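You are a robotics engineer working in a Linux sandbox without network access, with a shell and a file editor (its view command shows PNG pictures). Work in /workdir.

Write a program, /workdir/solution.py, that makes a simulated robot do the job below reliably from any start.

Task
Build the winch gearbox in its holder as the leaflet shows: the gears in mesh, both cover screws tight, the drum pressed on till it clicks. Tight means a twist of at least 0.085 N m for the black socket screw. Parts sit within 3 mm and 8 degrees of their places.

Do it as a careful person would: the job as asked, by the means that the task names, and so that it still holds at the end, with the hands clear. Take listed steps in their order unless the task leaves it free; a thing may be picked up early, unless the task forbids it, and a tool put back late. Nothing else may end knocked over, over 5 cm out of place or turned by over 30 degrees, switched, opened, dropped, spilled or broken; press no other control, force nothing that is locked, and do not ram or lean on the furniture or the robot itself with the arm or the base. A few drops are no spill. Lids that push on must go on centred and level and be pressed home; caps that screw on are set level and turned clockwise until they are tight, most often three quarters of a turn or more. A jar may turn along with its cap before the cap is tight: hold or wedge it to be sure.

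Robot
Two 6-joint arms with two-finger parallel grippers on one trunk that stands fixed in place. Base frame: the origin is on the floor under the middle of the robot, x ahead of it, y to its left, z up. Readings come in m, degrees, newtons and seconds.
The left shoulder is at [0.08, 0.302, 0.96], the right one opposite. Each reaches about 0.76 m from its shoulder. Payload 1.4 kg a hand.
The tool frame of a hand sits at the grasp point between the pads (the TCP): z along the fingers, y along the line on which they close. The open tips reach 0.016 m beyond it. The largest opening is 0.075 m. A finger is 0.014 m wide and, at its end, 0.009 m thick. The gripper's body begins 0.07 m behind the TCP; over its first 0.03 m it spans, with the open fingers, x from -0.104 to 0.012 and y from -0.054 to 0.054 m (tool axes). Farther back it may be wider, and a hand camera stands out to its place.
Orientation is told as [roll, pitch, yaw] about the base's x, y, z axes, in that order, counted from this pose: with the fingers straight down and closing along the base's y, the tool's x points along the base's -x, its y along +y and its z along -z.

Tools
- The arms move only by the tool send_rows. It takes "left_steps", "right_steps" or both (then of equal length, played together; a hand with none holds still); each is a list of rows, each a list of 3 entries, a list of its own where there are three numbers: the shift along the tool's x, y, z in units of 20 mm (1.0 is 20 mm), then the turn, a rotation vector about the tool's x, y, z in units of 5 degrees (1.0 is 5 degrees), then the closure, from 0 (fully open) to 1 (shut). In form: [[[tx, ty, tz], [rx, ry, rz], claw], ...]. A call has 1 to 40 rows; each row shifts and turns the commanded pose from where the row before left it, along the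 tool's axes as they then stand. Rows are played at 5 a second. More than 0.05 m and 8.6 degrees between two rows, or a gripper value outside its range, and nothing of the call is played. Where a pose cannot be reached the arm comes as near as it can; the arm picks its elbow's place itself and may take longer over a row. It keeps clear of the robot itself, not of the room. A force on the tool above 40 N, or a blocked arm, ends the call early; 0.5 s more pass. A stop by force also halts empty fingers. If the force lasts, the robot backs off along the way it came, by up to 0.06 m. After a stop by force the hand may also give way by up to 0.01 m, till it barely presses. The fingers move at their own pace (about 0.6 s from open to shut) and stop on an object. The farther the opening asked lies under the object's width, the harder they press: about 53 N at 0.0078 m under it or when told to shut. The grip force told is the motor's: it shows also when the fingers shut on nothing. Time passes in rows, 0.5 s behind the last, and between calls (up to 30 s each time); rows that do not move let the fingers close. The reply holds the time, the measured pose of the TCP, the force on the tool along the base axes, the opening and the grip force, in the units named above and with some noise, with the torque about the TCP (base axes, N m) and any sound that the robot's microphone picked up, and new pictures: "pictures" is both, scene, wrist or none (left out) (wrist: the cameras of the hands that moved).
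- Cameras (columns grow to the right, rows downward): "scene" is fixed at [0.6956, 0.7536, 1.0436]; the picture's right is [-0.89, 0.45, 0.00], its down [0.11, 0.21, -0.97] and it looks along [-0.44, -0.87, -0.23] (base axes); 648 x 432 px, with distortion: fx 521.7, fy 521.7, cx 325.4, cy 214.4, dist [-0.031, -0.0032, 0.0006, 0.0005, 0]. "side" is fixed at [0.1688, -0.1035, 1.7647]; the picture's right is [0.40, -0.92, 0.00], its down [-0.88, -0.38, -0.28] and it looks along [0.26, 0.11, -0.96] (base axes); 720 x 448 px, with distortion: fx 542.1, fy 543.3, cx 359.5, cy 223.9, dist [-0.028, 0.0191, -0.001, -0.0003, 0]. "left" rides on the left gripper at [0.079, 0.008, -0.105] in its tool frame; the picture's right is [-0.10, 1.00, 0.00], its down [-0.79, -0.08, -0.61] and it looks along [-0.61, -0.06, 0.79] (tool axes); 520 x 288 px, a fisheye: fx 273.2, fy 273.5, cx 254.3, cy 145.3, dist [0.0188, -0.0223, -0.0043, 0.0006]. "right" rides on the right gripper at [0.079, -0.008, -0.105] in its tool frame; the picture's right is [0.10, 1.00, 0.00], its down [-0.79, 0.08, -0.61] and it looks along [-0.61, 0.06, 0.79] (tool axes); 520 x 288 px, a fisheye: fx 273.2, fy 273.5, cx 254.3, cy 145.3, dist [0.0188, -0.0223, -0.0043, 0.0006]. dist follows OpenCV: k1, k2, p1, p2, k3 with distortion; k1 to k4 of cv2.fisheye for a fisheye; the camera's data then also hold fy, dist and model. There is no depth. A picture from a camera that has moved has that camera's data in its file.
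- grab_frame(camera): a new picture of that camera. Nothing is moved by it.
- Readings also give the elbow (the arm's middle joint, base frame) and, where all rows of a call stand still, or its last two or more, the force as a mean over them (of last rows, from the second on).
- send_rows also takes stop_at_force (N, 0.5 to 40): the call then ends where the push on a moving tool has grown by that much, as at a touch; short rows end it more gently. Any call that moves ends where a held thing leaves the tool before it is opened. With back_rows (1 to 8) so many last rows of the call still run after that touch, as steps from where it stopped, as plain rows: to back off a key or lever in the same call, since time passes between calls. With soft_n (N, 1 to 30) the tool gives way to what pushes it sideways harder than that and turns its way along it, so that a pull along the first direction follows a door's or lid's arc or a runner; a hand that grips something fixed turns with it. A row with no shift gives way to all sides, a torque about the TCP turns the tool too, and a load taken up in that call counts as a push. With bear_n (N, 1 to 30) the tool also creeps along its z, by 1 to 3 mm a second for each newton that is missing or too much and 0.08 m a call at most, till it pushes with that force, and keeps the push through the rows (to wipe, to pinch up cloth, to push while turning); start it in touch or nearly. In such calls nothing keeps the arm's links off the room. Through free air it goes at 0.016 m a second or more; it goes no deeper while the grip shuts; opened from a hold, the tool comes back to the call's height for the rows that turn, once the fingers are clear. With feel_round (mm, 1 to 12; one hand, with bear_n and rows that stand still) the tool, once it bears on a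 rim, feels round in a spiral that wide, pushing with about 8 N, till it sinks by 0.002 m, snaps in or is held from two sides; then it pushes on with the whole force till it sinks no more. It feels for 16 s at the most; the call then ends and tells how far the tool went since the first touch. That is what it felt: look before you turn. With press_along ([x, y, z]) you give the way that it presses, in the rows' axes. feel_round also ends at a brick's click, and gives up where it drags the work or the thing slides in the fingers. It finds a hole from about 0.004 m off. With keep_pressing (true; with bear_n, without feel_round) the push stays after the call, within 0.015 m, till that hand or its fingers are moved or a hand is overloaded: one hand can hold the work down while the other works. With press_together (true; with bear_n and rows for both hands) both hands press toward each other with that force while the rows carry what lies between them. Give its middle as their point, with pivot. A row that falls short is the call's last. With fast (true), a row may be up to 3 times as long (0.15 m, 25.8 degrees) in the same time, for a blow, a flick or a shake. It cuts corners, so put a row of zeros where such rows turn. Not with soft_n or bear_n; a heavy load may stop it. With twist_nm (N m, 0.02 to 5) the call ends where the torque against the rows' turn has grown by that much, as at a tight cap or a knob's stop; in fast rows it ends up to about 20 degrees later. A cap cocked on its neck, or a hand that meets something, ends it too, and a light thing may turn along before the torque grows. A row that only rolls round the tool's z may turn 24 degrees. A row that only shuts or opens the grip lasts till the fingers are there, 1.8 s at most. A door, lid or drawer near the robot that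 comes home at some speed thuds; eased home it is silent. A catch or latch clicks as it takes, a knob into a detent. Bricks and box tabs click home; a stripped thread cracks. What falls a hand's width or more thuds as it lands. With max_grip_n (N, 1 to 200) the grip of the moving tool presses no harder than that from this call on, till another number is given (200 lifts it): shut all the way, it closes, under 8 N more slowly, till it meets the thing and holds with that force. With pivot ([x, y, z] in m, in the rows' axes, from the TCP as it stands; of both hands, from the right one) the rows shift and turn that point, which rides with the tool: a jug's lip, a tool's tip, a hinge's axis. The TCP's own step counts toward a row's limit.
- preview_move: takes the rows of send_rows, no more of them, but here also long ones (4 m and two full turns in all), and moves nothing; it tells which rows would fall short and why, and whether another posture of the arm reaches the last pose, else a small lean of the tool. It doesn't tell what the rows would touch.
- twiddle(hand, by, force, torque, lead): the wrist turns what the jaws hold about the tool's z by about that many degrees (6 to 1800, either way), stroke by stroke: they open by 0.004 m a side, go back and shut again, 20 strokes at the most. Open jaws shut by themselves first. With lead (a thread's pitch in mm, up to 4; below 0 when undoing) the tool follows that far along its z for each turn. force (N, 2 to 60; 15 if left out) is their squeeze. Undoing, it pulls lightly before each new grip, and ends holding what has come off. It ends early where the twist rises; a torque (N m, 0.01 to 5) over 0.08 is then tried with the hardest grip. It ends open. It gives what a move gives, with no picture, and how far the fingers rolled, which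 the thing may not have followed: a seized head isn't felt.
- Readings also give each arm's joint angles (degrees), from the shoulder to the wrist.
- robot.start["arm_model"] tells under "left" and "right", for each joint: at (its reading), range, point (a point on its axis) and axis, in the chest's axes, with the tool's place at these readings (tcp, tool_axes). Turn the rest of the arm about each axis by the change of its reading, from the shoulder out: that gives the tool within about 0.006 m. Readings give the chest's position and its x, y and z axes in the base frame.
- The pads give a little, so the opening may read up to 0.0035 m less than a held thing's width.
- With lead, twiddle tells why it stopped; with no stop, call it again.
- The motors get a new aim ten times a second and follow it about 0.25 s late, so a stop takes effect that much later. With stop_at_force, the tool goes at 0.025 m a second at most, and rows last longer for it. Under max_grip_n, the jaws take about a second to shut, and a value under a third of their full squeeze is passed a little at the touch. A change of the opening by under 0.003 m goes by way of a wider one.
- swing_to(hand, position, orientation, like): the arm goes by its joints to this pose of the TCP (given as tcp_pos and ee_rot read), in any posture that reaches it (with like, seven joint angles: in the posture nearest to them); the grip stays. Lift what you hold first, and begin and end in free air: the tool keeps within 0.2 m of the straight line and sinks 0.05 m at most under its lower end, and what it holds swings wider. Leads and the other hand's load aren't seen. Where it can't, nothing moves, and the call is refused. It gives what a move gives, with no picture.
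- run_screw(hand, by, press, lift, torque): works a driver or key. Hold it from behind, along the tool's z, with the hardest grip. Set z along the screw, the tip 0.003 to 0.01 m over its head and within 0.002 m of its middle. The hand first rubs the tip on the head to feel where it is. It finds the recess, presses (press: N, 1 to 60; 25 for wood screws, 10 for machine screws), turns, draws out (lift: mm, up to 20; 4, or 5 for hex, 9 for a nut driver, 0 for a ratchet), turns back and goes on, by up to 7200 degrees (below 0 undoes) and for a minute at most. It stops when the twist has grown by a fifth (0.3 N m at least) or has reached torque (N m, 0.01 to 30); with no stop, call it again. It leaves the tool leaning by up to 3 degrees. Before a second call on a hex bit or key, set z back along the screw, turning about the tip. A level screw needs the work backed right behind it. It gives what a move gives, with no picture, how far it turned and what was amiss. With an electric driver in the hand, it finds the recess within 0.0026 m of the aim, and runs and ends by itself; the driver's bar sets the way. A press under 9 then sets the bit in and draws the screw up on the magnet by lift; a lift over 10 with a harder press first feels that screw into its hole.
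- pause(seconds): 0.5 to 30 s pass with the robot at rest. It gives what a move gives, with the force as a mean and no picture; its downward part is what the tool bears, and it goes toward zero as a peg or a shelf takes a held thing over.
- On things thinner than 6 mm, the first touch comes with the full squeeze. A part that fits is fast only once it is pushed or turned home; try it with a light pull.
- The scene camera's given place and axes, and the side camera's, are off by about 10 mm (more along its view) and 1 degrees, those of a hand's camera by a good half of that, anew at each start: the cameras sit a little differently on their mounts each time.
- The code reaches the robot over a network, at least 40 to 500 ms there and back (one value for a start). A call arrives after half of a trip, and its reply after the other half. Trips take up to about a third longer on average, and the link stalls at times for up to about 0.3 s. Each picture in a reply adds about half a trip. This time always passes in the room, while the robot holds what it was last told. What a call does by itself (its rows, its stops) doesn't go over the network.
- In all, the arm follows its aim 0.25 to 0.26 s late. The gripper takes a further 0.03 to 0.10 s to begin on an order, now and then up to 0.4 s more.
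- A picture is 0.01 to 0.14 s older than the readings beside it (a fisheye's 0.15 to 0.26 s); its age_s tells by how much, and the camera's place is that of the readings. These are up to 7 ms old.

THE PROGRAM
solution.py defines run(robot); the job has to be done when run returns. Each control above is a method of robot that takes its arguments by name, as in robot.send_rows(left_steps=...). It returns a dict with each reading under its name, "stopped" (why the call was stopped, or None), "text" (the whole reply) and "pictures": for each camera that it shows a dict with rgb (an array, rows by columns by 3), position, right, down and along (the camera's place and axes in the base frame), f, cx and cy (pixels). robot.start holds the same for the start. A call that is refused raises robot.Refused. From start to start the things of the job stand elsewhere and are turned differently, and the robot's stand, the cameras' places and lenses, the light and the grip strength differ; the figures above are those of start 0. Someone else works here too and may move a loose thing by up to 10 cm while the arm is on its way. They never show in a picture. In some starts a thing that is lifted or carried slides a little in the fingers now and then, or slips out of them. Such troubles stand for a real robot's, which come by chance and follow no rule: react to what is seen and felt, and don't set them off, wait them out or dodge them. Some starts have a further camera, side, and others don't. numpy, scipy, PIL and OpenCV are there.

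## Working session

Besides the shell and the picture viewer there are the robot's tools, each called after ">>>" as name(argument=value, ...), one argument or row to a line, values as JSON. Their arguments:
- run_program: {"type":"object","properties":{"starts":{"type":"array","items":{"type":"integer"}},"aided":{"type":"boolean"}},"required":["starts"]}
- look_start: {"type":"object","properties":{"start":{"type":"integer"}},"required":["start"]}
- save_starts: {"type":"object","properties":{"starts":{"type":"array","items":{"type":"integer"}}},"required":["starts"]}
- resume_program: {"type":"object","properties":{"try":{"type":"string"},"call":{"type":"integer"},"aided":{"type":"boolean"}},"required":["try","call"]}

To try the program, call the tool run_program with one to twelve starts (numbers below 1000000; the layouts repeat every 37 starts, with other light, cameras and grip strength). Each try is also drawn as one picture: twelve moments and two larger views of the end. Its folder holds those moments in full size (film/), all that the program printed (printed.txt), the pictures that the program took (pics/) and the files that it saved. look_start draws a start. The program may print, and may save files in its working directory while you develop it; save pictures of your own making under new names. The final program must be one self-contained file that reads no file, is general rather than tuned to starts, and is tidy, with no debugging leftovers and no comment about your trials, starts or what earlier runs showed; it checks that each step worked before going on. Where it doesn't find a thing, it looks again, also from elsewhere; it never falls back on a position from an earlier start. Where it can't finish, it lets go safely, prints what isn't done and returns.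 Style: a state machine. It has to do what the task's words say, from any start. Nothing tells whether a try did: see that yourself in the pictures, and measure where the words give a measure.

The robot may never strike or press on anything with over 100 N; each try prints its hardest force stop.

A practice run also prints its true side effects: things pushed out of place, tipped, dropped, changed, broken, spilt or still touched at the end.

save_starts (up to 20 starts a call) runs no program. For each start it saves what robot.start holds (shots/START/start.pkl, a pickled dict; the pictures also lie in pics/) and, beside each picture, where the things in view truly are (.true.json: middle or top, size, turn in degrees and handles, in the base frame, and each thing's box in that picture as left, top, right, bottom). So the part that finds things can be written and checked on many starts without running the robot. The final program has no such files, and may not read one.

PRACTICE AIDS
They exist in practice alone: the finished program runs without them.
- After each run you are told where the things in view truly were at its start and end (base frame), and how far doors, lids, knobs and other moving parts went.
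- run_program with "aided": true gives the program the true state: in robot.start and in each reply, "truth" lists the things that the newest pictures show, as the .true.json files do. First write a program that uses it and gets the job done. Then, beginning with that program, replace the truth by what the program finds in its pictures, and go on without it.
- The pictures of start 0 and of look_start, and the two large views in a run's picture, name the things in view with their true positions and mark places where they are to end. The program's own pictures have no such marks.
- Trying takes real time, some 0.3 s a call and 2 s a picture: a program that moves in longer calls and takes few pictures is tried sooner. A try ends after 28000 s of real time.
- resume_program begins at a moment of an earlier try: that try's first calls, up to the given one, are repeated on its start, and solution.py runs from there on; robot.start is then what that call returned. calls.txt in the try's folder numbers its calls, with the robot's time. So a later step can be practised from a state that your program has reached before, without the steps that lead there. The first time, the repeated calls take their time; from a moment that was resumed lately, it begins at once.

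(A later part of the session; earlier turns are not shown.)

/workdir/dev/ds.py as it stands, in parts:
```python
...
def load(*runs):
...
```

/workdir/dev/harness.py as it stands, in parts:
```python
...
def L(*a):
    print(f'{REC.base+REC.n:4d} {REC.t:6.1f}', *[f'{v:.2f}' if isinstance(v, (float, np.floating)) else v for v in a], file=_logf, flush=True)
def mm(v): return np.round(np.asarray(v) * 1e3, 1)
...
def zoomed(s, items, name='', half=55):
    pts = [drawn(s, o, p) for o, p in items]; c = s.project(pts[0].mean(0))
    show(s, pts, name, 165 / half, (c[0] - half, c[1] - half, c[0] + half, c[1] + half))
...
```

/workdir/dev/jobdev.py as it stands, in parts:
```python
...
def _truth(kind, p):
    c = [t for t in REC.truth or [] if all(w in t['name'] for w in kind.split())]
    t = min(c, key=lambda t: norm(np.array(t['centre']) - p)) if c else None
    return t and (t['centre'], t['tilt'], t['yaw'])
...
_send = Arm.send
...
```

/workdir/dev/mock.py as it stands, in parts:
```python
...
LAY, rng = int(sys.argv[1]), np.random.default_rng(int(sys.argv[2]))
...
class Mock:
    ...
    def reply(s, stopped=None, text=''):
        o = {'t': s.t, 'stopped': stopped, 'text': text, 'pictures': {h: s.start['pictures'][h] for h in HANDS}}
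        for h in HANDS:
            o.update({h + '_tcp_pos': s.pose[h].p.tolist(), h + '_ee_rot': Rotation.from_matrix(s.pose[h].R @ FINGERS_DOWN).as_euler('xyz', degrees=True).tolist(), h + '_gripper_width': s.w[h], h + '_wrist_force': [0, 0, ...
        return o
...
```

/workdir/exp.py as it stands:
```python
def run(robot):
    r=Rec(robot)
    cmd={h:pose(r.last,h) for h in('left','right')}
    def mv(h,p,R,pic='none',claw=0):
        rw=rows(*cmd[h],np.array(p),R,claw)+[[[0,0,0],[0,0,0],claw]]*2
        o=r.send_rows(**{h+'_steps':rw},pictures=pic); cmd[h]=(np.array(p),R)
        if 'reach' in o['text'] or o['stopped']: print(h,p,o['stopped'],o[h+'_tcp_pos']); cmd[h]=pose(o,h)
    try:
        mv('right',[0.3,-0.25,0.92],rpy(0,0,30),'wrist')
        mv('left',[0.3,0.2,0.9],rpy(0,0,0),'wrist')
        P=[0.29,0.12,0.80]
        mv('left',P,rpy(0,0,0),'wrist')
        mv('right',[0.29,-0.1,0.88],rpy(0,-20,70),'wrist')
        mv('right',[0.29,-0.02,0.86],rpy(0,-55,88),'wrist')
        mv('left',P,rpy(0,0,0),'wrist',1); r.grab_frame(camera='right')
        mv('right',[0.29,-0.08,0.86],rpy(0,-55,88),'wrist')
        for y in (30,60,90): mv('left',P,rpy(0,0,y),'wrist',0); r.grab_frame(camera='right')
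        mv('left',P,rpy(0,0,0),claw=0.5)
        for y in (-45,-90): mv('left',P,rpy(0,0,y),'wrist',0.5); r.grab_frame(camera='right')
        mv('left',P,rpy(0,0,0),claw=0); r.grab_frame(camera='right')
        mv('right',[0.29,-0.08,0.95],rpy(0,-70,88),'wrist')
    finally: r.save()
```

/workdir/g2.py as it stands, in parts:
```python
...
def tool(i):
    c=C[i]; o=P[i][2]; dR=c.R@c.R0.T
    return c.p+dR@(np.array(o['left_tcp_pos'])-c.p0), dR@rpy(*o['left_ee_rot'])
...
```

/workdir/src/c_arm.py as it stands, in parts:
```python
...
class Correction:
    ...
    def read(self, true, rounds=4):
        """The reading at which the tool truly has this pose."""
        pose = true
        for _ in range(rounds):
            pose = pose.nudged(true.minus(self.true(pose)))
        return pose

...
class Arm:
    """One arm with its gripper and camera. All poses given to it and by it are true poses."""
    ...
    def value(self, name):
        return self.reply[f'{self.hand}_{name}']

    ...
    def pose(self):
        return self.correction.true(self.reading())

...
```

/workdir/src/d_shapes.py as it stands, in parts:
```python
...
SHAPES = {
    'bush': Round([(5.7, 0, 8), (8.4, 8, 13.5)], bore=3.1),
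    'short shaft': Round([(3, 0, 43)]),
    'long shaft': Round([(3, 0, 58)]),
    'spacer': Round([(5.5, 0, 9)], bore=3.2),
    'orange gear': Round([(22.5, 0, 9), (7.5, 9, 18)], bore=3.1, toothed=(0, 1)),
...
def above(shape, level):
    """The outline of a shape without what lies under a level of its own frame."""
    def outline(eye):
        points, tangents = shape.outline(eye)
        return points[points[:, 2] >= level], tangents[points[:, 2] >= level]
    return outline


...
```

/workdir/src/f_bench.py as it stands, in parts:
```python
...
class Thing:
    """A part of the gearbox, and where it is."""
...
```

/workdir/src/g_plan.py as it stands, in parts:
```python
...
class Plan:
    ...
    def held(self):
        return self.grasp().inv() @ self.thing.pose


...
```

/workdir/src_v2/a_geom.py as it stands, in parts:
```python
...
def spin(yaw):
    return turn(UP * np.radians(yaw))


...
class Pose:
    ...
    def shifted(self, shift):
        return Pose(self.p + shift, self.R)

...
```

```bash
cd /workdir && cat src/g_plan.py; cat dev/jobdev.py dev/harness.py dev/mock.py mk.sh lg.sh
```

```text
# --------------------------------------------------------------------------
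# How to take a part, where to put it, and the way there
# --------------------------------------------------------------------------

# A step of the leaflet: the part, its place along the case, and the heights over the table
# at which its foot enters and at which it is seated.
Step = collections.namedtuple('Step', 'kind place entry seat')
LEAFLET = [Step(kind, place, entry * MM, seat * MM) for kind, place, entry, seat in (
    ('bush', IN, 16, 8), ('bush', OUT, 16, 8), ('bush', MID, 16, 8),
    ('short shaft', IN, 21.5, 7.5), ('short shaft', MID, 21.5, 7.5), ('long shaft', OUT, 21.5, 7.5),
    ('spacer', OUT, 65.5, 21.5), ('orange gear', MID, 50.5, 21.5), ('pinion', IN, 50.5, 21.5),
    ('blue gear', OUT, 65.5, 30.5), ('cover', 0, 65.5, 42),
    ('screw', SCREW_HOLES[0], 48, 42), ('screw', SCREW_HOLES[1], 48, 42), ('drum', OUT, 65.5, 48))]

# How far over a part's foot the fingertips end, its width there, and the most that the
# fingers may lean when it is fitted.
Grip = collections.namedtuple('Grip', 'height width lean')
GRIPS = {kind: Grip(height * MM, width * MM, lean) for kind, height, width, lean in (
    ('bush', 8.4, 17, 25), ('short shaft', 31, 6, 50), ('long shaft', 46, 6, 50), ('spacer', 2, 11, 20),
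    ('orange gear', 10.5, 18, 15), ('pinion', 10.5, 11, 15), ('blue gear', 2, 48, 15),
    ('cover', 1, 54, 15), ('screw', 10.7, 10, 25), ('drum', 8, 30, 15))}
TILTS = (0, 5, -7, 10, 15, -14, 20, 25, 30, 40, 50)
PORCH = 0.255                       # from this x on, the hand can turn clear of the trunk
LET_GO = 7 * MM                     # how much wider than a part the fingers open to leave it


def grasp_of(thing, yaw, tilt, roll=0.0):
    """The tool's pose for gripping a thing, with the heading counted from the thing's own."""
    grip, slope = GRIPS[thing.kind], np.sin(np.radians(abs(roll)))
    point = thing.pose @ at((0, 0), grip.height)
    point[2] = max(point[2], TABLE + 1.2 * MM + (grip.width / 2 + 14 * MM) * slope)
    return tips_at(point, attitude(thing.pose.yaw + yaw, tilt, roll))


def between_pads(kind, held):
    """The pose in the tool frame that a part takes once the pads have squeezed it."""
    height, R = GRIPS[kind].height, held.R
    for k in (2, 1) if kind == 'cover' else (2,):
        R = turn(cross(R[:, k], unit(R[:, k] * [1, 0, 1]))) @ R
    return Pose((held @ at((0, 0), height)) * [1, 0, 1] - R[:, 2] * height, R)


def swivel(arm, pose):
    """The tool's heading, counted from the direction in which the arm reaches out."""
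    out = pose.p - arm_base(arm.hand)
    return wrap(pose.yaw - np.degrees(np.arctan2(out[1], out[0])))


def rate(arm, relief, pose, widths, rise, sight, least_view=0.0):
    """How good a pose is by reach, room and the view of the points sight; -inf if impossible."""
    if abs(swivel(arm, pose)) > 125 or posture(arm.hand, pose)[2] < -0.025:
        return -np.inf
    if any(norm(pose.p - other.p) < 0.015 and angle_between(pose.R, other.R) < 20 for other in arm.barred):
        return -np.inf
    spare = arm.spare(pose, rise)
    room = relief.room(pose, *widths) if spare > 3 * MM else 0
    if not room:
        return -np.inf
    view = relief.seen((pose.shifted(UP * rise / 2) @ arm.mount).p, sight)
    if view < least_view:
        return -np.inf
    across = max(0, -SIDE[arm.hand] * pose.p[1])
    return (min(spare / 0.03, 1) + min(np.log(room), 1.8) + 2 * view - (swivel(arm, pose) / 110) ** 2 / 2
            - 5 * across)


class Plan:
    """Which arm takes a thing and how, and the pose in which the thing is to be left."""

    def __init__(self, arm, thing, angles, opening):
        self.arm, self.thing, self.angles, self.opening = arm, thing, angles, opening
        self.merit = self.goal = self.step = None

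    def grasp(self):
        return grasp_of(self.thing, *self.angles)

    def held(self):
        return self.grasp().inv() @ self.thing.pose


def best(plans):
    return max((plan for plan in plans if plan and plan.merit > -np.inf), key=lambda plan: plan.merit, default=None)


def plan_grasp(arm, thing, relief, tilt, roll=0, askew=False):
    """The best way for this arm to take the thing with this lean of the fingers, or None."""
    width = GRIPS[thing.kind].width
    sight = thing.pose @ ring(width / 2, max(GRIPS[thing.kind].height, 3 * MM), 8)[0]
    if thing.kind == 'cover':
        ways = [(side + skew, abs(skew)) for side in (-90, 90) for skew in (range(-25, 26, 5) if askew else (0,))]
    else:
        ways = [(yaw, 0) for yaw in range(-180, 180, 6 if askew else 12)]
    for spread in (14 * MM, 8 * MM):
        plans = []
        for yaw, skew in ways:
            across = (width + 14 * MM * np.sin(np.radians(skew))) / np.cos(np.radians(skew))
            plan = Plan(arm, thing, (yaw, tilt, roll), min(across + spread, OPENING))
            plan.merit = (rate(arm, relief, plan.grasp(), (width, plan.opening), 0.02, sight, 0.2)
                          - 0.04 * (abs(tilt) + skew + 2 * abs(roll)) + 50 * spread)
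            plans.append(plan)
        if best(plans):
            return best(plans)
    return None


def plan_goal(arm, kind, held, place, rise, relief, yaws):
    """The merit and the pose of the best of these turns for leaving a held part at a place."""
    width = GRIPS[kind].width
    sight = place @ ring(5 * MM, min(rise, 0.01), 8)[0]
    goals = [Pose(place.p, spin(yaw) @ place.R) for yaw in yaws]
    goals = [goal for goal in goals if abs(swivel(arm, goal @ held.inv())) < 88] or goals
    return max(((rate(arm, relief, goal @ held.inv(), (width, width + LET_GO), rise, sight), goal) for goal in goals),
               key=lambda rated: rated[0])


def plan_fitting(arms, bench, thing, step):
    """The best way to take a thing straight to its seat, or None."""
    around = bench.relief([thing])
    within = bench.relief([thing] + bench.at_place(step.place))
    seat = bench.case @ Pose([0, step.place, step.seat])
    yaws = (0,) if thing.kind == 'cover' else range(0, 360, 12)
    plans = []
    for arm in arms:
        for tilt in (tilt for tilt in TILTS if tilt <= GRIPS[thing.kind].lean):
            plan = plan_grasp(arm, thing, around, tilt)
            if plan:
                merit, plan.goal = plan_goal(arm, thing.kind, plan.held(), seat, step.entry - step.seat + 0.015,
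                                             within, yaws)
                plan.merit, plan.step = plan.merit + merit, step
                if plan.merit > -np.inf and any(p.arm is arm and p.merit > plan.merit for p in plans):
                    break
                plans.append(plan)
    return best(plans)


def free_spots(bench, thing, relief):
    """Some places on the mat with room for the thing and the fingers, the handiest first."""
    taken = (relief.layers[1][::2, ::2] > 0) | ~bench.mat
    free = cv2.distanceTransform(np.uint8(~taken), cv2.DIST_L2, 5)[::4, ::4] * CELL
    spots = CELLS[::4, ::4] + UP * TABLE
    need = min(thing.shape.radius, CASE_HALF[0]) + 0.012
    out = np.min([norm(spots[..., :2] - arm_base(hand)[:2]) for hand in HANDS], 0)
    cost = 3 * abs(out - 0.4) + norm(spots - thing.pose.p) - 6 * np.minimum(free, need + 0.035)
    kept = []
    for spot in spots[free > need][np.argsort(cost[free > need])]:
        if len(kept) < 14 and all(norm(spot - other) > 0.03 for other in kept):
            kept.append(spot)
    return kept


def places_aside(arm, bench, thing, held, relief):
    """Poses on free places of the mat in which the arm can leave a thing that it holds so."""
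    for spot in free_spots(bench, thing, relief):
        yaws = [yaw for yaw in range(-180, 180, 15) if relief.lift(Pose(spot, spin(yaw)) @ thing.shape.skin()) <= 0]
        if yaws:
            merit, goal = plan_goal(arm, thing.kind, held, Pose(spot), 0.02, relief, yaws)
            if merit > -np.inf:
                yield goal


def plans_aside(arms, bench, thing):
    """Ways to set a thing down on a free place of the mat."""
    relief = bench.relief([thing])
    plans = (list(filter(None, (plan_grasp(arm, thing, relief, tilt) for arm in arms for tilt in TILTS)))
             or list(filter(None, (plan_grasp(arm, thing, relief, tilt, roll, True) for arm in arms
                                   for tilt in (-20, -10, 20, 30, 40, 45, 50) for roll in (-10, -5, 0, 5, 10)))))
    for plan in sorted(plans, key=lambda plan: -plan.merit)[:3]:
        for plan.goal in places_aside(plan.arm, bench, thing, plan.held(), relief):
            yield plan


def plan_staging(arms, bench, thing, step):
    """A way to set a thing down where it can be taken up again for its step, or None."""
    for plan in itertools.islice(plans_aside(arms, bench, thing), 8):
        there = Thing(thing.kind, plan.goal)
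        if plan_fitting(arms, bench.with_moved(thing, there), there, step):
            return plan
    return None


def within_reach(arm, pose):
    """The pose, drawn toward the middle of the arm's range as far as it needs to be reached."""
    base = arm_base(arm.hand)
    middle = at(base + 0.33 * unit(unit(at(pose.p - base, 0)) + [0.5, 0, 0]), min(pose.p[2] + 0.02, TABLE + 0.14))
    for _ in range(12):
        lack = 4 * MM - arm.spare(pose)
        if lack < 0:
            break
        pose = pose.shifted(unit(middle - pose.p) * min(lack + 2 * MM, 0.03))
    return pose


def between(arm, start, goal):
    """Poses on the line from start to goal, between which the wrist turns the way that it can."""
    turns = swivel(arm, start), swivel(arm, goal)
    leans = np.array([[start.tilt, start.roll], [goal.tilt, goal.roll]])
    count = 2 + int(max(norm(goal.p - start.p) / 0.035, norm(leans[1] - leans[0]) / 6,
                        (abs(turns[1] - turns[0]) + abs(wrap(goal.yaw - turns[1] - start.yaw + turns[0]))) / 9))
    for share in np.linspace(0, 1, count):
        point = start.p + (goal.p - start.p) * share
        yaw = turns[0] + (turns[1] - turns[0]) * share - swivel(arm, Pose(point))
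        yield Pose(point, attitude(yaw, *(leans[0] + (leans[1] - leans[0]) * share)))


def way_over(arm, start, goal, relief, skin):
    """Poses on a level way from over start to over goal, on which the skin clears everything.

    Close to the trunk the hand does not turn: it goes straight out from there, and straight in.
    """
    porches = [pose.shifted([max(0, PORCH - pose.p[0]) * (pose.p[2] < TRUNK[:, 2].max()), 0, 0]) for pose in (start, goal)]
    course = [start, *between(arm, *porches), goal]
    level = TABLE
    for _ in range(3):
        poses = [within_reach(arm, Pose(at(pose.p, max(pose.p[2], level)), pose.R)) for pose in course]
        lacks = [relief.lift(pose @ skin) + 0.012 for pose in poses]
        if max(lacks) < MM:
            break
        level = max(max(level, pose.p[2]) + lack for pose, lack in zip(poses, lacks) if lack > 0)
    return poses


def way_up(arm, pose, level):
    """Poses from this one up to a level, as straight as the arm's reach allows."""
    poses = [pose]
    for height in np.arange(pose.p[2] + 0.015, level, 0.015):
        poses.append(within_reach(arm, Pose(at(poses[-1].p, height), pose.R)))
    return poses


def head_grasp(screw, yaw):
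    """The tool's pose for turning a screw in the cover by its head."""
    return Pose(at(screw.pose.p, TABLE + POST_TOP + Cover.height + 2.5 * MM + HEEL[2]), attitude(yaw, 0))


def plan_turning(arms, bench, screw):
    """The arm, and the headings from and to which its upright fingers can turn a screw clockwise."""
    relief, width = bench.relief([screw]), GRIPS['screw'].width
    point = head_grasp(screw, 0).p
    yaws, options = np.arange(-130, 131, 10), []
    for arm in arms:
        ahead = -swivel(arm, Pose(point))
        merits = np.array([rate(arm, relief, head_grasp(screw, ahead + yaw), (width, width + 9 * MM), 0.02,
                                point[None]) for yaw in yaws])
        options += [(merits[k:k + count].mean() + 0.5 * count, arm, ahead + yaws[k + count - 1], ahead + yaws[k])
                    for count in range(4, 14) for k in range(len(yaws) - count + 1)]
    merit, *plan = max(options, key=lambda option: option[0])
    if merit == -np.inf:
        raise Trouble('there is no room to turn the screw')
    return plan


class Hunt:
    """Where a hole may lie around its measured place, given where a part did not go in."""
    SPOTS = np.stack(np.meshgrid(*[np.arange(-20, 21) * 0.25 * MM] * 2, [0], indexing='ij'), -1)[:, :, 0]
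    CAPTURE = 0.9 * MM

    def __init__(self, yaw):
        """The pads centre a part from the sides, so there is more doubt along the heading yaw."""
        local = self.SPOTS @ spin(yaw) / MM
        self.odds = np.exp(-norm(local / (1.2, 0.7, 1)) ** 2 / 2) + 0.08 * np.exp(-norm(local / (2.8, 1.4, 1)) ** 2 / 2)

    def missed(self, offset):
        self.odds *= 1 - 0.85 * np.exp(-(norm(self.SPOTS - at(offset, 0)) / self.CAPTURE) ** 4)

    def best(self):
        chance = cv2.GaussianBlur(self.odds, (0, 0), 2.4)
        return self.SPOTS[np.unravel_index(chance.argmax(), chance.shape)]
# ---- logging wrappers ----
def _truth(kind, p):
    c = [t for t in REC.truth or [] if all(w in t['name'] for w in kind.split())]
    t = min(c, key=lambda t: norm(np.array(t['centre']) - p)) if c else None
    return t and (t['centre'], t['tilt'], t['yaw'])
def _sounds(r): return ' | '.join(l for l in r['text'].split('\n') if not any(k in l for k in ('left_', 'right_', 'chest', 't: ', 'joints allow', 'stopped in')))
def _state(name):
    f = getattr(Job, name)
    def g(self):
        L('==', name, self.todo[0].kind if self.todo else '')
        try: nxt = f(self)
        except Trouble as e: L('!! TROUBLE', e); raise
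        if name == 'choose' and self.plan and self.todo:
            p = self.plan; L('   plan', p.thing.kind, mm(p.thing.pose.p), p.arm.hand, p.angles, mm(p.opening), 'goal', mm(p.goal.p), round((p.goal @ p.held().inv()).yaw), 'step' if p.step else 'ASIDE', p.merit)
        if name in ('survey', 'search'):
            b = self.bench; L('   case', mm(b.case.p), b.case.yaw, 'block', b.block and mm(b.block.p), *[f'{t.kind}{"~" * int(t.lying)} {np.round(t.pose.p * 1e3).astype(int)}' for t in b.loose])
        return nxt
    g.__name__ = name; setattr(Job, name, g)
STATES = 'orient survey search choose approach grip carry set_down thread seat feel inspect take_again tighten press recover put_aside finish'.split()
_measure = Job.measure
def _m(self, shot, outline, pose, cov, search=2.0):
    out, share = _measure(self, shot, outline, pose, cov, search); who = sys._getframe(1).f_code.co_name
    L('     ', who, mm(out.p), 'd', dm(out.minus(pose)), f'share {share:.2f}', '' if shot.located else 'UNLOCATED', _truth(self.plan.thing.kind, out.p) or '' if who != 'see_case' else '')
    if who != 'see_case':
        big = np.ptp(outline(UP)[0], axis=0).max() > .06; zoomed(shot, [(outline, out)], who, 165 if big else 70)
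    return out, share
Job.measure = _m
_send = Arm.send
def _s(self, rows, aim=None, **k):
    r = _send(self, rows, aim, **k); who = [sys._getframe(i).f_code.co_name for i in (1, 2, 3)]
    p = (self.pose @ JOB.held).p if JOB.held else self.pose.p
    near = JOB.held and JOB.plan.step and JOB.bench.case.inv() @ p - [0, JOB.plan.step.place, 0]
    L('        ', who[2] if who[1] == 'sink' else '', who[1], who[0], len(rows), ('rel', mm(near)) if JOB.held and JOB.plan.step and norm(near[:2]) < .02 else mm(p), 'F', self.force.round(0), 'w', mm(self.width), 'STOP' * bool(r), _sounds(self.reply)[:300])
    return r
Arm.send = _s
JOB = None; SKIP = (); _skips = [0]
def dev_main(robot):
    global JOB
    for n in STATES:
        if hasattr(Job, n): _state(n)
    JOB = Job(robot)
    JOB.todo = [s for k, s in enumerate(LEAFLET)]
    if SKIP:
        f = Job.survey
        def survey(self):
            n = f(self); self.todo = [s for k, s in enumerate(LEAFLET) if k not in SKIP]; Job.survey = f; return n
        Job.survey = survey
    JOB.run()
def skip_failures():
    _recover = Job.recover
    def recover(self):
        nxt = _recover(self)
        if not self.held and (nxt == self.survey or self.troubles > 2):
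            L('## SKIP STEP'); self.arm.set_opening(.05); self.plan = None; self.troubles = 0; self.todo.pop(0); _skips[0] += 1
            return self.choose if _skips[0] < 4 else self.finish
        return nxt
    Job.recover = recover
    _search = Job.search
    def search(self):
        nxt = _search(self)
        if nxt == self.survey: self.plan = None; raise Trouble('not found by search')
        return nxt
    Job.search = search


# ---- dev only ----
import pickle, sys, io, time, traceback
np.set_printoptions(precision=4, suppress=True, linewidth=200)
_G = globals()
class Rec:
    def __init__(s, robot):
        s.r = robot; s.log = [('start', {}, robot.start)]; s.Refused = robot.Refused; s.start = robot.start
        s.base = 0; s.f = open('log.pkl', 'wb'); pickle.dump(s.log[0], s.f); s.n = 0; s.t = 0; s.truth = {}
    def __getattr__(s, n):
        def f(**k):
            try:
                o = getattr(s.r, n)(**k)
            finally:
                s.n += 1
            pickle.dump((n, k, o), s.f); s.f.flush(); s.t = o.get('t', s.t)
            if o.get('truth'): s.truth = o['truth']
            if o.get('stopped') and 'changed by' not in o['stopped']: L('   STOP', o['stopped'][:120])
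            return o
        return f
_logf = open('log.txt', 'w'); REC = None
def L(*a):
    print(f'{REC.base+REC.n:4d} {REC.t:6.1f}', *[f'{v:.2f}' if isinstance(v, (float, np.floating)) else v for v in a], file=_logf, flush=True)
def mm(v): return np.round(np.asarray(v) * 1e3, 1)
def dm(v): return np.round(np.asarray(v) * ([57.3] * 3 + [1e3] * 3), 1)
class _P(pickle.Pickler):
    def persistent_id(s, o):
        if o is REC: return 'robot'
        if isinstance(o, type) and _G.get(o.__name__) is o: return 'c:' + o.__name__
        if callable(o) and _G.get(getattr(o, '__name__', '')) is o: return 'c:' + o.__name__
        for k, v in SHAPES.items():
            if o is v: return 's:' + k
    def reducer_override(s, o):
        if not isinstance(o, type) and _G.get(type(o).__name__) is type(o) and not isinstance(o, BaseException):
            return object.__new__, (type(o),), o.__dict__
        return NotImplemented
class _U(pickle.Unpickler):
    def persistent_load(s, k):
        return REC if k == 'robot' else _G[k[2:]] if k[0] == 'c' else SHAPES[k[2:]]
def checkpoint(state, note=''):
    n = REC.base + REC.n
    with open(f'state_{n}.pkl', 'wb') as f: _P(f).dump(state)
    L('== checkpoint', note)
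def restore(run, n):
    REC.base = n
    return _U(open(f'/workdir/runs/{run}/state_{n}.pkl', 'rb')).load()
_npic = [0]
def show(s, pts=(), name='', zoom=2, box=None):
    im = np.clip((s.rgb / 255) ** 0.75 * 255, 0, 255)
    x0, y0, x1, y1 = [int(v) for v in (box if box is not None else (0, 0, 520, 288))]
    im = cv2.warpAffine(im, np.array([[zoom, 0, -x0 * zoom], [0, zoom, -y0 * zoom]], float), (int((x1 - x0) * zoom), int((y1 - y0) * zoom)), flags=cv2.INTER_CUBIC)
    im = np.ascontiguousarray(np.clip(im, 0, 255).astype(np.uint8))
    for P, col in zip(pts, [(255, 255, 0), (255, 0, 255), (0, 255, 255)] * 9):
        for q in (s.project(P).reshape(-1, 2) - [x0, y0]) * zoom: cv2.circle(im, (int(round(q[0])), int(round(q[1]))), 1 if zoom > 2.5 else 0, col, -1)
    cv2.putText(im, f'{REC.base+REC.n} {name}', (2, 12), 0, .45, (255, 255, 255))
    cv2.imwrite(f'my_{REC.base+REC.n:04d}_{_npic[0]}.png', im[..., ::-1]); _npic[0] += 1
def drawn(s, outline, pose): return pose @ outline(pose.inv() @ s.pose.p)[0]
def zoomed(s, items, name='', half=55):
    pts = [drawn(s, o, p) for o, p in items]; c = s.project(pts[0].mean(0))
    show(s, pts, name, 165 / half, (c[0] - half, c[1] - half, c[0] + half, c[1] + half))
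def run(robot):
    global REC
    REC = Rec(robot)
    try:
        dev_main(REC)
    except Exception:
        L(traceback.format_exc()); print(traceback.format_exc()[-600:])
"""logic dry run: python3 dev/mock.py LAYOUT SEED [exp files]; no vision"""
exec(open('/workdir/dev/truthbench.py').read())
import os, time
os.makedirs('/tmp/mock', exist_ok=True); os.chdir('/tmp/mock')
LAY, rng = int(sys.argv[1]), np.random.default_rng(int(sys.argv[2]))
for f in ['dev/harness.py', 'dev/jobdev.py'] + sys.argv[3:]: exec(compile(open('/workdir/' + f).read(), f, 'exec'))
from scipy.spatial.transform import Rotation
TRUE, _ = full_bench(LAY); ERR = float(os.environ.get('ERR', .7)); SLIP = float(os.environ.get('SLIP', 0))
class Mock:
    class Refused(Exception): pass
    def __init__(s):
        s.start = pickle.load(open(f'/workdir/shots/{LAY}/start.pkl', 'rb')); s.t = 0
        s.pose = {h: Arm(s, h).reading() for h in HANDS}; s.w = {h: .075 for h in HANDS}; s.held = None; s.fit = []
    def reply(s, stopped=None, text=''):
        o = {'t': s.t, 'stopped': stopped, 'text': text, 'pictures': {h: s.start['pictures'][h] for h in HANDS}}
        for h in HANDS:
            o.update({h + '_tcp_pos': s.pose[h].p.tolist(), h + '_ee_rot': Rotation.from_matrix(s.pose[h].R @ FINGERS_DOWN).as_euler('xyz', degrees=True).tolist(), h + '_gripper_width': s.w[h], h + '_wrist_force': [0, 0, 0], h + '_wrist_torque': [0, 0, 0], h + '_gripper_force': 0})
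        return o
    def floor(s, th, p, was):
        l = TRUE.case.inv() @ p
        for st in LEAFLET:
            off = norm(l[:2] - [0, st.place])
            if st.kind == th.kind and off < .006:
                if was > TABLE + st.entry - .001 and off > .001: return TABLE + st.entry
                if st.kind in TEETH and was > TABLE + st.seat + .008 and s.teeth: return TABLE + st.seat + .009
                return TABLE + st.seat
        return TABLE
    def send_rows(s, left_steps=None, right_steps=None, **k):
        h, rows = ('left', left_steps) if left_steps else ('right', right_steps); assert 0 < len(rows) <= 40; s.t += 1.1; s.teeth = rng.random() < .5
        for t, r, c in rows:
            t, r = np.array(t) * .02, np.array(r) * 5; assert norm(t) <= .0501 and (norm(r) <= 8.6 or (norm(r[:2]) + norm(t) < 1e-6 and norm(r) <= 24)) and 0 <= c <= 1, (t, r, c); s.t += .2
            old = s.pose[h]; new = old @ Pose(t, turn(np.radians(r))); s.pose[h] = new; w = OPENING * (1 - c)
            if s.held and s.held[0] == h:
                _, th, rel = s.held
                if w > s.w[h] + .002 or (norm(t) > .01 and rng.random() < SLIP):
                    p = (old @ rel).p; s.teeth = rng.random() < .2; z = s.floor(th, p, p[2]); th.pose = Pose(at(p, z), spin(th.pose.yaw)); s.held = None
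                    if c == 1: s.w[h] = 0; return s.reply('the held thing left the tool')
                else:
                    th.pose = new @ rel; z = s.floor(th, th.pose.p, (old @ rel).p[2])
                    if th.pose.p[2] < z - 1e-5:
                        s.pose[h] = new.shifted(UP * (z - th.pose.p[2])); th.pose = s.pose[h] @ rel
                        if 'stop_at_force' in k: return s.reply('the force on the tool changed by as much as was asked')
                    continue
            tip = new @ np.array([0, 0, .0125])
            near = [th for th in TRUE.loose if norm((th.middle - tip)[:2]) < .012 and th.pose.p[2] - .002 < tip[2] < th.pose.p[2] + th.shape.height]
            if near and w < s.w[h] - .001 and c == 1:
                th = min(near, key=lambda th: abs(tip[2] - th.pose.p[2] - GRIPS[th.kind].height)); s.w[h] = GRIPS[th.kind].width - .0015
                s.held = h, th, between_pads(th.kind, new.inv() @ th.pose); continue
            s.w[h] = w
            if w < .0095 and 'stop_at_force' in k:
                low = (new @ HEEL)[2]; tops = [th.pose.p[2] + th.shape.height for th in TRUE.loose if norm((th.middle - tip)[:2]) < .012 and (w < .005 or 'shaft' not in th.kind)]
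                if tops and low < max(tops): s.pose[h] = new.shifted(UP * (max(tops) - low)); return s.reply('the force on the tool changed by as much as was asked')
        return s.reply()
    def grab_frame(s, camera): return s.reply()
    def preview_move(s, **k): return s.reply()
    def pause(s, seconds): return s.reply()
    def twiddle(s, hand, **k): s.w[hand] = .018; return s.reply(None, 'twist')
Correction.true = lambda s, p: p; Correction.read = lambda s, p, rounds=4: p
def _look(self, picture=None):
    sh = Shot(self.robot.start['pictures'][self.hand], self.pose @ self.nominal); sh.tool = self.pose; sh.located = True; return sh
Arm.look = _look; zoomed = lambda *a, **k: None
align = lambda shot, outline, pose, cov, search=0: (pose, .7)
def _see(self, shot, thing, doubt):
    c = [t for t in TRUE.loose if t.kind == thing.kind and norm(t.pose.p - thing.pose.p) < .01]
    if not c: raise Trouble('not where it was')
    thing.pose = c[0].pose.shifted(at(rng.normal(0, ERR * MM, 2), 0))
Job.see_thing = _see; Job.is_screw = lambda *a: False
def _loose(self): return [Thing(t.kind, Pose(t.pose.p, t.pose.R)) for t in TRUE.loose if not covers(TRUE.case, CASE_HALF, t.pose.p)]
def orient(self):
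    for a in self.arms: a.mount = a.nominal
    self.use(self.arms[0]); self.bench = copy.copy(TRUE); self.bench.fitted = []; return self.survey
def survey(self): self.bench.loose = _loose(self); return self.choose
def _again(self, shots, lost): self.loose = _loose(self); return True
Job.orient = orient; Job.survey = survey; Bench.find_again = _again
t0 = time.time(); run(Mock()); print('sim', round(REC.t), 'calls', REC.n, 'real', round(time.time() - t0), 'left', len(JOB.todo))
#!/bin/bash
# mk.sh exp.py : dev build
cd /workdir; cat src/*.py dev/harness.py $1 > solution.py; python3 -m py_compile solution.py && echo built
#!/bin/bash
# lg.sh RUN from to : compact log
awk -v a=$2 -v b=$3 '$1>=a && $1<=b' /workdir/runs/$1/log.txt | sed -E 's/ +/ /g; s/\[ /[/g; s/\(.rel., array\(//; s/\)\)//; s/\.([] ,])/\1/g' | cut -d' ' -f2,4- | cut -c1-${W:-170}
```

```bash
cd /workdir && grep -h -i -E "thud|click|sound|heard" runs/*/log.txt runs/*/printed.txt 2>/dev/null | sed -E 's/.*(STOP|w [0-9.]+)//' | sort | uniq -c | sort -rn | head -20; cat ex/e21.py; cat dev/truthbench.py dev/t_plan.py
```

```text
      1  heard: thud
skip_failures()
def previews(robot):
    rng = np.random.default_rng(0); out = []; h = 'right'; a = Arm(robot, h)
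    for k in range(130):
        az, r = rng.uniform(50, 80), rng.uniform(.28, .56); p = arm_base(h) + r * np.array([np.cos(np.radians(az)), np.sin(np.radians(az)), 0]); p[2] = rng.uniform(.755, .9)
        P = Pose(p, attitude(az + rng.uniform(-90, 90), rng.uniform(-10, 25)))
        if p[0] < .2: continue
        mid = Pose([.36, -.1, .88], attitude(P.yaw * .5, 0)); mid2 = Pose([.36, P.p[1] * .5, .86], attitude(P.yaw * .8, 0))
        o = robot.preview_move(right_steps=a.rows(a.aim, mid, 5, 400) + a.rows(mid, mid2, 5, 400) + a.rows(mid2, P, 5, 400)); out.append((h, P.p, P.R, 0, o['text']))
    pickle.dump(out, open('prev.pkl', 'wb'))
_main = dev_main
def dev_main(robot):
    if robot.start['left_tcp_pos'][0] * 1e4 % 2 < 5: previews(robot.r)
    _main(robot)
NS = [0]
def tighten(self):
    screw = self.plan.thing; arm, first, last = plan_turning(self.arms, self.bench, screw); L('turning', arm.hand, first, last)
    self.use(arm); arm.claw = 1 - .017 / OPENING
    T = lambda z, yaw: Pose(at(screw.pose.p, z * MM + HEEL[2]), attitude(yaw, 0)); mid = (first + last) / 2
    self.travel(T(812, mid)); s = arm.look(); self.see_case(s); screw.pose = self.bench.case @ Pose([0, self.plan.step.place, POST_TOP - MM])
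    self.measure(s, screw.shape.outline, screw.pose, freedom((1, 1, 0), (1, 1, .3)))
    self.descend(T(800, mid)); self.descend(T(791, mid)); home = arm.aim; sweep = min(first - last, 110)
    tq = lambda: (arm.value('wrist_torque'), arm.value('gripper_force'), round(arm.pose.yaw, 1))
    def see(tag):
        s = arm.look(); L(tag, tq(), _truth('screw', screw.pose.p), 'pic yaw', round(s.tool.yaw, 1), mm(s.tool.p - screw.pose.p))
    def back():
        arm.set_opening(.017); goal = home @ Pose([0, 0, 0], spin(-sweep / 2)); ang = np.degrees(rotvec(arm.aim.R.T @ goal.R)[2])
        arm.roll(ang, 20); arm.send(arm.rows(arm.aim, goal, .003), goal)
    NS[0] += 1
    for k in range(16):
        back(); arm.set_opening(0, max_grip_n=12); t0 = tq()
        stop = arm.roll(sweep, 12, twist_nm=.06); see(f'STROKE {k} before {t0} after')
        if stop: break
    for k, tw in enumerate((.1, .15, .2) if NS[0] == 1 else (.12, .25, .4, .7)):
        back(); arm.set_opening(0, max_grip_n=200); t0 = tq()
        stop = arm.roll(40, 1.5, twist_nm=tw); see(f'FINAL {tw} before {t0} after'); L(arm.reply['text'][-300:].replace('\n', ' | '))
    arm.set_opening(.017); self.rise(.025); s = arm.look(); self.measure(s, screw.shape.outline, screw.pose.shifted(-UP * 3 * MM), freedom((1, 1, 0), (.3, .3, 2)))
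    return self.done
Job.tighten = tighten
_fr = Job.feel_round
def feel_round(self):
    t = REC.t; _fr(self); L('FEEL', round(REC.t - t), self.arm.reply['stopped'])
Job.feel_round = feel_round
_thread = Job.thread
def thread(self):
    step, arm = self.plan.step, self.arm
    if step.kind == 'drum':
        middle = self.target; hunt = Hunt(arm.pose.yaw)
        for k in range(6):
            self.target = middle.shifted(hunt.best()); self.hop(step.entry + .007); self.sink(step.seat, step.entry)
            if self.height < step.entry - .003: break
            hunt.missed(self.part.p - middle.p)
        else:
            self.target = middle; self.hop(step.entry + .007); self.sink(step.seat, step.entry); self.feel_round()
        for k in range(16):
            arm.shift(-UP * .002, step=MM, settle=2)
            if arm.force[2] > 32 or 'click' in arm.reply['text']: break
        self.rise(.003)
        return self.release
    return _thread(self)
Job.thread = thread
exec(open('/workdir/dev/survey.py').read())
WANT=[s.kind for s in LEAFLET]
def truth_bench(s):
    T=layout(s); B=Bench(); B.mat[:]=True
    for t in T:
        n=t['name']; c=np.array(t['centre']); k=KINDS.get(n)
        if 'case' in n: B.case=Pose(at(c,TABLE),spin(t['yaw']+90))
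        elif 'parts block' in n: B.block=Pose(at(c,TABLE),spin(t['yaw']+90))
        elif 'gearbox cover' in n: B.rest=Pose(at(c,TABLE),spin(t['yaw']+90)); B.loose.append(Thing('cover',B.rest.shifted(UP*REST_TOP)))
        elif k: B.loose.append(Thing(k,Pose(at(c,TABLE+HOLE_FLOOR if 'shaft' in k else .756 if c[2]>.76 else TABLE))))
        elif 'feeder' in n and 'size' in t:
            m=(abs((CELLS-at(c,0))@spin(t['yaw']))[...,:2]<np.array(t['size'][:2])/2+.015).all(-1); B.ground[m]=80
    return B,T
def fake_arms(s):
    r=Fake(); r.start=pickle.load(open(f'/workdir/shots/{s}/start.pkl','rb')); A=[Arm(r,h) for h in HANDS]
    for a in A: a.mount=a.nominal
    return A
def full_bench(s):
    B,T=truth_bench(s)
    if B.case is None:
        p=pickle.load(open(f'/workdir/shots/{s}/start.pkl','rb'))['pictures']['scene']; r,g,b=p['rgb'].astype(float).transpose(2,0,1)
        m=grown(grown((b>1.45*g)&(r>1.1*g)&(b>1.15*r),-1),1); _,_,st,c=cv2.connectedComponentsWithStats(np.uint8(m)); best_=None
        for k in np.argsort(-st[1:,4])+1:
            d=np.array(p['along'])+np.array(p['right'])*(c[k][0]-p['cx'])/p['f']+np.array(p['down'])*(c[k][1]-p['cy'])/p['f']; q=p['position']+d*(.762-p['position'][2])/d[2]
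            if .25<q[0]<.52 and abs(q[1])<.16: break
        B.case=Pose(at(q,TABLE))
    sh=sorted(B.of_kind('short shaft'),key=lambda t:norm(t.pose.p-B.of_kind('long shaft')[0].pose.p)); u=unit(sh[1].pose.p-B.of_kind('long shaft')[0].pose.p)
    B.block=Pose(at(sh[1].pose.p-u*.085,TABLE),spin(np.degrees(np.arctan2(-u[0],u[1]))))
    d=CELLS-B.case.p; B.mat=(d[...,0]>-.11)&(d[...,0]<.25)&(abs(d[...,1])<.25)
    return B,T
exec(open('/workdir/dev/truthbench.py').read())
import time
for s in map(int,sys.argv[1:]):
    B,T=full_bench(s); A=fake_arms(s); t0=time.time(); o=''
    for step in LEAFLET:
        for _ in range(2):
            th=B.of_kind(step.kind); p=best(plan_fitting(A,B,t,step) for t in th) or best(plan_staging(A,B,t,step) for t in th)
            if not p: o+=f' NONE({step.kind} {np.round(th[0].pose.p[:2],2)})'; B.loose.remove(th[0]); B.fitted.append(Thing(step.kind,B.case@Pose([0,step.place,step.seat]))); break
            if p.step:
                o+=f' {step.kind[:2]}{p.arm.hand[0].upper()}{p.angles[1]}'+'n'*int(p.opening-GRIPS[step.kind].width<.01); B.loose.remove(p.thing); B.fitted.append(Thing(step.kind,p.goal)); break
            o+=f' [{p.arm.hand[0].upper()}{p.angles}]'; p.thing.pose=p.goal
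    print(s,np.round(B.case.p[:2],2),f'{time.time()-t0:.0f}s',o,flush=True)
```

```bash
cd /workdir && cat > /tmp/ft.py <<'EOF'
import pickle,sys,glob
seen=0
for f in sorted(glob.glob('/workdir/runs/03*/log.pkl'))[::-1]:
    fh=open(f,'rb')
    while True:
        try: n,k,o=pickle.load(fh)
        except Exception: break
        if 'heard' in o.get('text','') or ('twist' in str(o.get('stopped')) or 'torque' in str(o.get('stopped'))) and seen<2:
            print(f, n, [x for x in o if x not in('text',)]); print(o['text'][-900:]); print(o.get('heard'), o['stopped']); seen+=1
    if seen>2: break
EOF
python3 /tmp/ft.py 2>&1 | cut -c1-400 | head -70
```

```text
/workdir/runs/031_start7/log.pkl send_rows ['stopped', 't', 'left_tcp_pos', 'left_ee_rot', 'left_wrist_force', 'left_wrist_torque', 'left_gripper_width', 'left_gripper_force', 'left_joint angles', 'left_elbow', 'right_tcp_pos', 'right_ee_rot', 'right_wrist_force', 'right_wrist_torque', 'right_gripper_width', 'right_gripper_force', 'right_joint angles', 'right_elbow', "left joints allow a turn abou
t: 826.5
left_tcp_pos: [0.2732, 0.0018, 0.8085]
left_ee_rot: [1.0, -1.4, -102.1]
left_wrist_force: [-1.0, 3.2, 0.6]
left_wrist_torque: [0.06, 0.02, -0.05]
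left_gripper_width: 0.0077
left_gripper_force: 28.3
left_joint angles: [59.1, 35.1, 0.0, 98.7, 44.5, 89.8, -43.0]
left_elbow: [0.1472, 0.1527, 1.1792]
right_tcp_pos: [0.238, -0.4229, 0.9542]
right_ee_rot: [-0.8, 1.2, -1.7]
right_wrist_force: [-0.1, -0.2, -0.7]
right_wrist_torque: [0.0, 0.01, 0.0]
right_gripper_width: 0.061
right_gripper_force: 0.1
right_joint angles: [-28.4, -2.9, 0.0, 113.5, 70.1, 91.2, -26.8]
right_elbow: [0.064, -0.3027, 1.221]
left joints allow a turn about the tool's z of: [70.0, -170.0]
chest position: [-0.0, 0.0, 0.9601]
chest axes: [[1.0, 0.0, 0.0], [0.0, 1.0, 0.0], [0.0, 0.0, 1.0]]
stops so far: 2
stopped in row 8 (left hand): the torque grew by the amount asked; the commanded pose is now the measured one
None stopped in row 8 (left hand): the torque grew by the amount asked; the commanded pose is now the measured one
/workdir/runs/031_start7/log.pkl send_rows ['stopped', 't', 'left_tcp_pos', 'left_ee_rot', 'left_wrist_force', 'left_wrist_torque', 'left_gripper_width', 'left_gripper_force', 'left_joint angles', 'left_elbow', 'right_tcp_pos', 'right_ee_rot', 'right_wrist_force', 'right_wrist_torque', 'right_gripper_width', 'right_gripper_force', 'right_joint angles', 'right_elbow', "left joints allow a turn abou
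t: 838.4
left_tcp_pos: [0.273, -0.0016, 0.8092]
left_ee_rot: [-0.9, -2.6, -46.7]
left_wrist_force: [0.7, 0.1, 0.2]
left_wrist_torque: [-0.02, 0.08, -0.02]
left_gripper_width: 0.0073
left_gripper_force: 59.7
left_joint angles: [53.7, 37.1, 0.0, 94.9, 45.3, 89.4, 7.0]
left_elbow: [0.1647, 0.1567, 1.1709]
right_tcp_pos: [0.238, -0.4229, 0.9542]
right_ee_rot: [-0.8, 1.2, -1.7]
right_wrist_force: [0.2, -0.7, -0.1]
right_wrist_torque: [0.0, 0.0, 0.01]
right_gripper_width: 0.061
right_gripper_force: 0.1
right_joint angles: [-28.4, -2.9, 0.0, 113.5, 70.1, 91.2, -26.8]
right_elbow: [0.064, -0.3027, 1.221]
left joints allow a turn about the tool's z of: [130.0, -110.0]
chest position: [-0.0, 0.0, 0.9601]
chest axes: [[1.0, 0.0, 0.0], [0.0, 1.0, 0.0], [0.0, 0.0, 1.0]]
stops so far: 2
stopped in row 13 (left hand): the torque grew by the amount asked; the commanded pose is now the measured one
None stopped in row 13 (left hand): the torque grew by the amount asked; the commanded pose is now the measured one
```

```bash
cd /workdir && sed -i "s/take_again tighten press/take_again tighten check_screw press/" dev/jobdev.py && cat >> dev/jobdev.py <<'EOF'
CAP = [1700]
class Cap(BaseException): pass
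_s0 = Arm.send
def _s1(self, rows, aim=None, **k):
    if REC.t > CAP[0]: L('## CAP'); raise ValueError('cap')
    return _s0(self, rows, aim, **k)
_fs = foot_shift
def foot_shift(shot, shaft, rim, screens):
    d = _fs(shot, shaft, rim, screens); L('      foot_shift', mm(spin(shot.tool.yaw).T @ d), 'foot', mm(shaft.p + d), 'rim', mm(rim.p), _truth('shaft', shaft.p), _truth('bush', rim.p))
    zoomed(shot, [(above(SHAPES['short shaft'], 0), shaft.shifted(d))], 'foot', 70)
    return d
_lk = Thing.likeness
def _lk1(self, shot):
    o = _lk(self, shot)
    if sys._getframe(1).f_code.co_name in ('inspect', 'see_thing'): L('      likeness', o[0])
    return o
Thing.likeness = _lk1
EOF
python3 - <<'EOF'
import re
s=open('/workdir/dev/jobdev.py').read()
s=s.replace("    r = _send(self, rows, aim, **k); who","    if REC.t > CAP[0]: L('## CAP'); raise ValueError('cap')\n    r = _send(self, rows, aim, **k); who")
s=s.replace("""class Cap(BaseException): pass
_s0 = Arm.send
def _s1(self, rows, aim=None, **k):
    if REC.t > CAP[0]: L('## CAP'); raise ValueError('cap')
    return _s0(self, rows, aim, **k)
""","")
s=s.replace("'STOP' * bool(r),","'STOP' * bool(r), ('T', self.value('wrist_torque')[2], round(self.pose.yaw)) if who[0] == 'roll' else '',")
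open('/workdir/dev/jobdev.py','w').write(s)
m=open('/workdir/dev/mock.py').read()
m=m.replace("        return s.reply()\n    def grab","        if 'twist_nm' in k and rng.random() < .5: return s.reply('the torque grew')\n        return s.reply(None, 'heard: click' if s.held and s.held[1].kind == 'drum' and rng.random() < .2 else '')\n    def grab")
m=m.replace("Arm.look = _look;","Arm.look = _look; foot_shift = lambda *a: np.zeros(3);")
open('/workdir/dev/mock.py','w').write(m)
EOF
echo "skip_failures()" > ex/e22.py
(python3 dev/mock.py 7 1 ex/e22.py 2>&1 | tail -8; grep -c . /tmp/mock/log.txt; grep -E "TROUBLE|SKIP|Traceback" /tmp/mock/log.txt | head) ; timeout 400 python3 dev/t_plan.py 2 7 8 28 34 35
```

```text
grip: the fingers stand 0 mm apart on the bush
grip: the fingers stand 0 mm apart on the bush
grip: the fingers stand 0 mm apart on the bush
finish: the hand did not get to its place
sim 766 calls 267 real 13 left 0
460
  27   72.5 !! TROUBLE the fingers stand 0 mm apart on the bush
  35   99.1 !! TROUBLE the fingers stand 0 mm apart on the bush
  43  128.1 !! TROUBLE the fingers stand 0 mm apart on the bush
  44  129.6 ## SKIP STEP
 267  765.5 !! TROUBLE the hand did not get to its place
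2 [ 0.33 -0.05] 11s  buL0 buR0 buL0 shL5 shL0 loL0 spL0 orR0 piL15 blR0 coR0 scL0 scR0 drR0
7 [ 0.3  -0.06] 10s  buL0 buR0 buL25 shR25 shL0 loL0 spL0 orR-14n piR0 blR0 coR5 scL0 scL0 drR0
8 [0.28 0.05] 12s  buL0 buL0 [L(0, -14, 0)] buL0 shL0 shL0 loL0 spL-14 orR-14 piL15 blL5 coL5 scL0 scR0 drL0
28 [0.28 0.09] 8s  buL0 buL-7 buL0 shL0 shL0 loL0 spL0 orL-14 piR5 blL0 coL15 scL0 scR0 drL0
34 [0.28 0.05] 10s  buL0 buR0 buL0 shL0 shL0 loL0 spL0 orL0 [L(0, -14, 0)] piL15 blR5 coR0 scL0 scL0 drR0
35 [0.26 0.07] 18s  buL0 buL-7 [R(108, 50, 0)] buL0 shL0 shL0 loL0 spL0 orL0 piL15 blR-14 coR0 scR0 scR-7 [L(36, -20, -10)] drL0
```

```bash
cd /workdir && sed -n 1,60p /tmp/mock/log.txt | cut -c1-170; tail -8 /tmp/mock/log.txt | cut -c1-200
```

```text
   0    0.0 == orient bush
   1    5.1           travel move 20 [ 240. -430.  950.] F [0 0 0] w 75.00   
   1    5.1 == survey bush
   1    5.1    case [298.5 -55.5 740. ] -0.00 block [424.5  76.3 740. ] bush [538  31 740] short shaft [417 161 748] bush [ 281 -228  740] short shaft [420 127 748] bush 
   1    5.1 == choose bush
   1    5.1    plan bush [284.  86. 740.] left (-48, 0, 0) 31.00 goal [298.5 -17.5 748. ] -84 step 7.87
   1    5.1 == approach bush
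   2    8.4           travel move 11 [284.7  85.3 778.8] F [0 0 0] w 31.00   
   2    8.4 == grip bush
   3   10.1           descend move 3 [284.9  84.3 771.2] F [0 0 0] w 31.00   
   4   11.8           descend move 3 [285.   84.9 764.2] F [0 0 0] w 31.00   
   5   13.3           close_on set_opening 2 [285.   84.9 764.2] F [0 0 0] w 15.50   
   5   13.3 == carry bush
   6   17.0           travel move 13 ('rel', array([ 0., -0., 31.])) F [0 0 0] w 15.50   
   6   17.0       see_case [298.5 -55.5 740. ] d [0. 0. 0. 0. 0. 0.] share 0.70  
   7   19.3           carry move 6 ('rel', array([ 0., -0., 20.])) F [0 0 0] w 15.50   
   7   19.3 == thread bush
   8   21.0           hop move 3 ('rel', array([ 0.,  0., 24.])) F [0 0 0] w 15.50   
   9   24.3          thread sink touch 15 ('rel', array([0., 0., 8.])) F [0 0 0] w 15.50 STOP  
   9   24.3 == seat bush
  10   25.8           let_go set_opening 2 ('rel', array([0., 0., 8.])) F [0 0 0] w 24.00   
  10   25.8 == inspect bush
  11   28.5           rise shift 8 [298.6 -18.5 802.2] F [0 0 0] w 24.00   
  11   28.5       see_case [298.5 -55.5 740. ] d [0. 0. 0. 0. 0. 0.] share 0.70  
  11   28.5       inspect [298.5 -17.5 748. ] d [0. 0. 0. 0. 0. 0.] share 0.70  
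  11   28.5       likeness 0.00
  11   28.5 == choose bush
  11   28.5    plan bush [ 281. -228.  740.] right (24, 0, 0) 31.00 goal [298.5 -77.5 748. ] 60 step 10.29
  11   28.5 == approach bush
  12   34.0           travel move 22 [240. 430. 950.] F [0 0 0] w 24.00   
  13   37.9           travel move 14 [ 281.9 -227.6  778.8] F [0 0 0] w 31.00   
  13   37.9 == grip bush
  14   39.6           descend move 3 [ 281.6 -227.4  771.2] F [0 0 0] w 31.00   
  15   41.3           descend move 3 [ 281.8 -226.1  764.2] F [0 0 0] w 31.00   
  16   42.8           close_on set_opening 2 [ 281.8 -226.1  764.2] F [0 0 0] w 15.50   
  16   42.8 == carry bush
  17   46.7           travel move 14 ('rel', array([ 0., -0., 31.])) F [0 0 0] w 15.50   
  17   46.7       see_case [298.5 -55.5 740. ] d [0. 0. 0. 0. 0. 0.] share 0.70  
  18   49.0           carry move 6 ('rel', array([ 0., -0., 20.])) F [0 0 0] w 15.50   
  18   49.0 == thread bush
  19   50.7           hop move 3 ('rel', array([ 0., -0., 24.])) F [0 0 0] w 15.50   
  20   54.0          thread sink touch 15 ('rel', array([ 0., -0.,  8.])) F [0 0 0] w 15.50 STOP  
  20   54.0 == seat bush
  21   55.5           let_go set_opening 2 ('rel', array([ 0., -0.,  8.])) F [0 0 0] w 24.00   
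  21   55.5 == inspect bush
  22   58.2           rise shift 8 [299.  -76.6 802.2] F [0 0 0] w 24.00   
  22   58.2       see_case [298.5 -55.5 740. ] d [0. 0. 0. 0. 0. 0.] share 0.70  
  22   58.2       inspect [298.5 -77.5 748. ] d [0. 0. 0. 0. 0. 0.] share 0.70  
  22   58.2       likeness 0.00
  22   58.2 == choose bush
  22   58.2    plan bush [538.  31. 740.] left (-36, 25, 0) 31.00 goal [298.5 -47.5 748. ] -96 step 8.92
  22   58.2 == approach bush
  23   62.5           travel move 16 [ 240. -430.  950.] F [0 0 0] w 24.00   
  24   67.4           travel move 19 [534.9  33.3 785.6] F [0 0 0] w 31.00   
  24   67.4 == grip bush
  25   69.3           descend move 4 [535.4  32.9 772.9] F [0 0 0] w 31.00   
  26   71.0           descend move 3 [534.1  33.9 765.9] F [0 0 0] w 31.00   
  27   72.5           close_on set_opening 2 [534.1  33.9 765.9] F [0 0 0] w 0.00   
  27   72.5 !! TROUBLE the fingers stand 0 mm apart on the bush
  27   72.5 == recover bush
 266  761.0           rise shift 8 [299.2 -76.7 842.8] F [0 0 0] w 37.00   
 266  761.0       see_case [298.5 -55.5 740. ] d [0. 0. 0. 0. 0. 0.] share 0.70  
 266  761.0       inspect [298.5 -77.5 788. ] d [0. 0. 0. 0. 0. 0.] share 0.70  
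 266  761.0       likeness 0.00
 266  761.0 == choose 
 266  761.0 == finish 
 267  765.5           travel move 17 [ 240. -430.  977.] F [0 0 0] w 37.00   
 267  765.5 !! TROUBLE the hand did not get to its place
```

```bash
cd /workdir && ./mk.sh "dev/jobdev.py ex/e22.py"
```

```text
built
```

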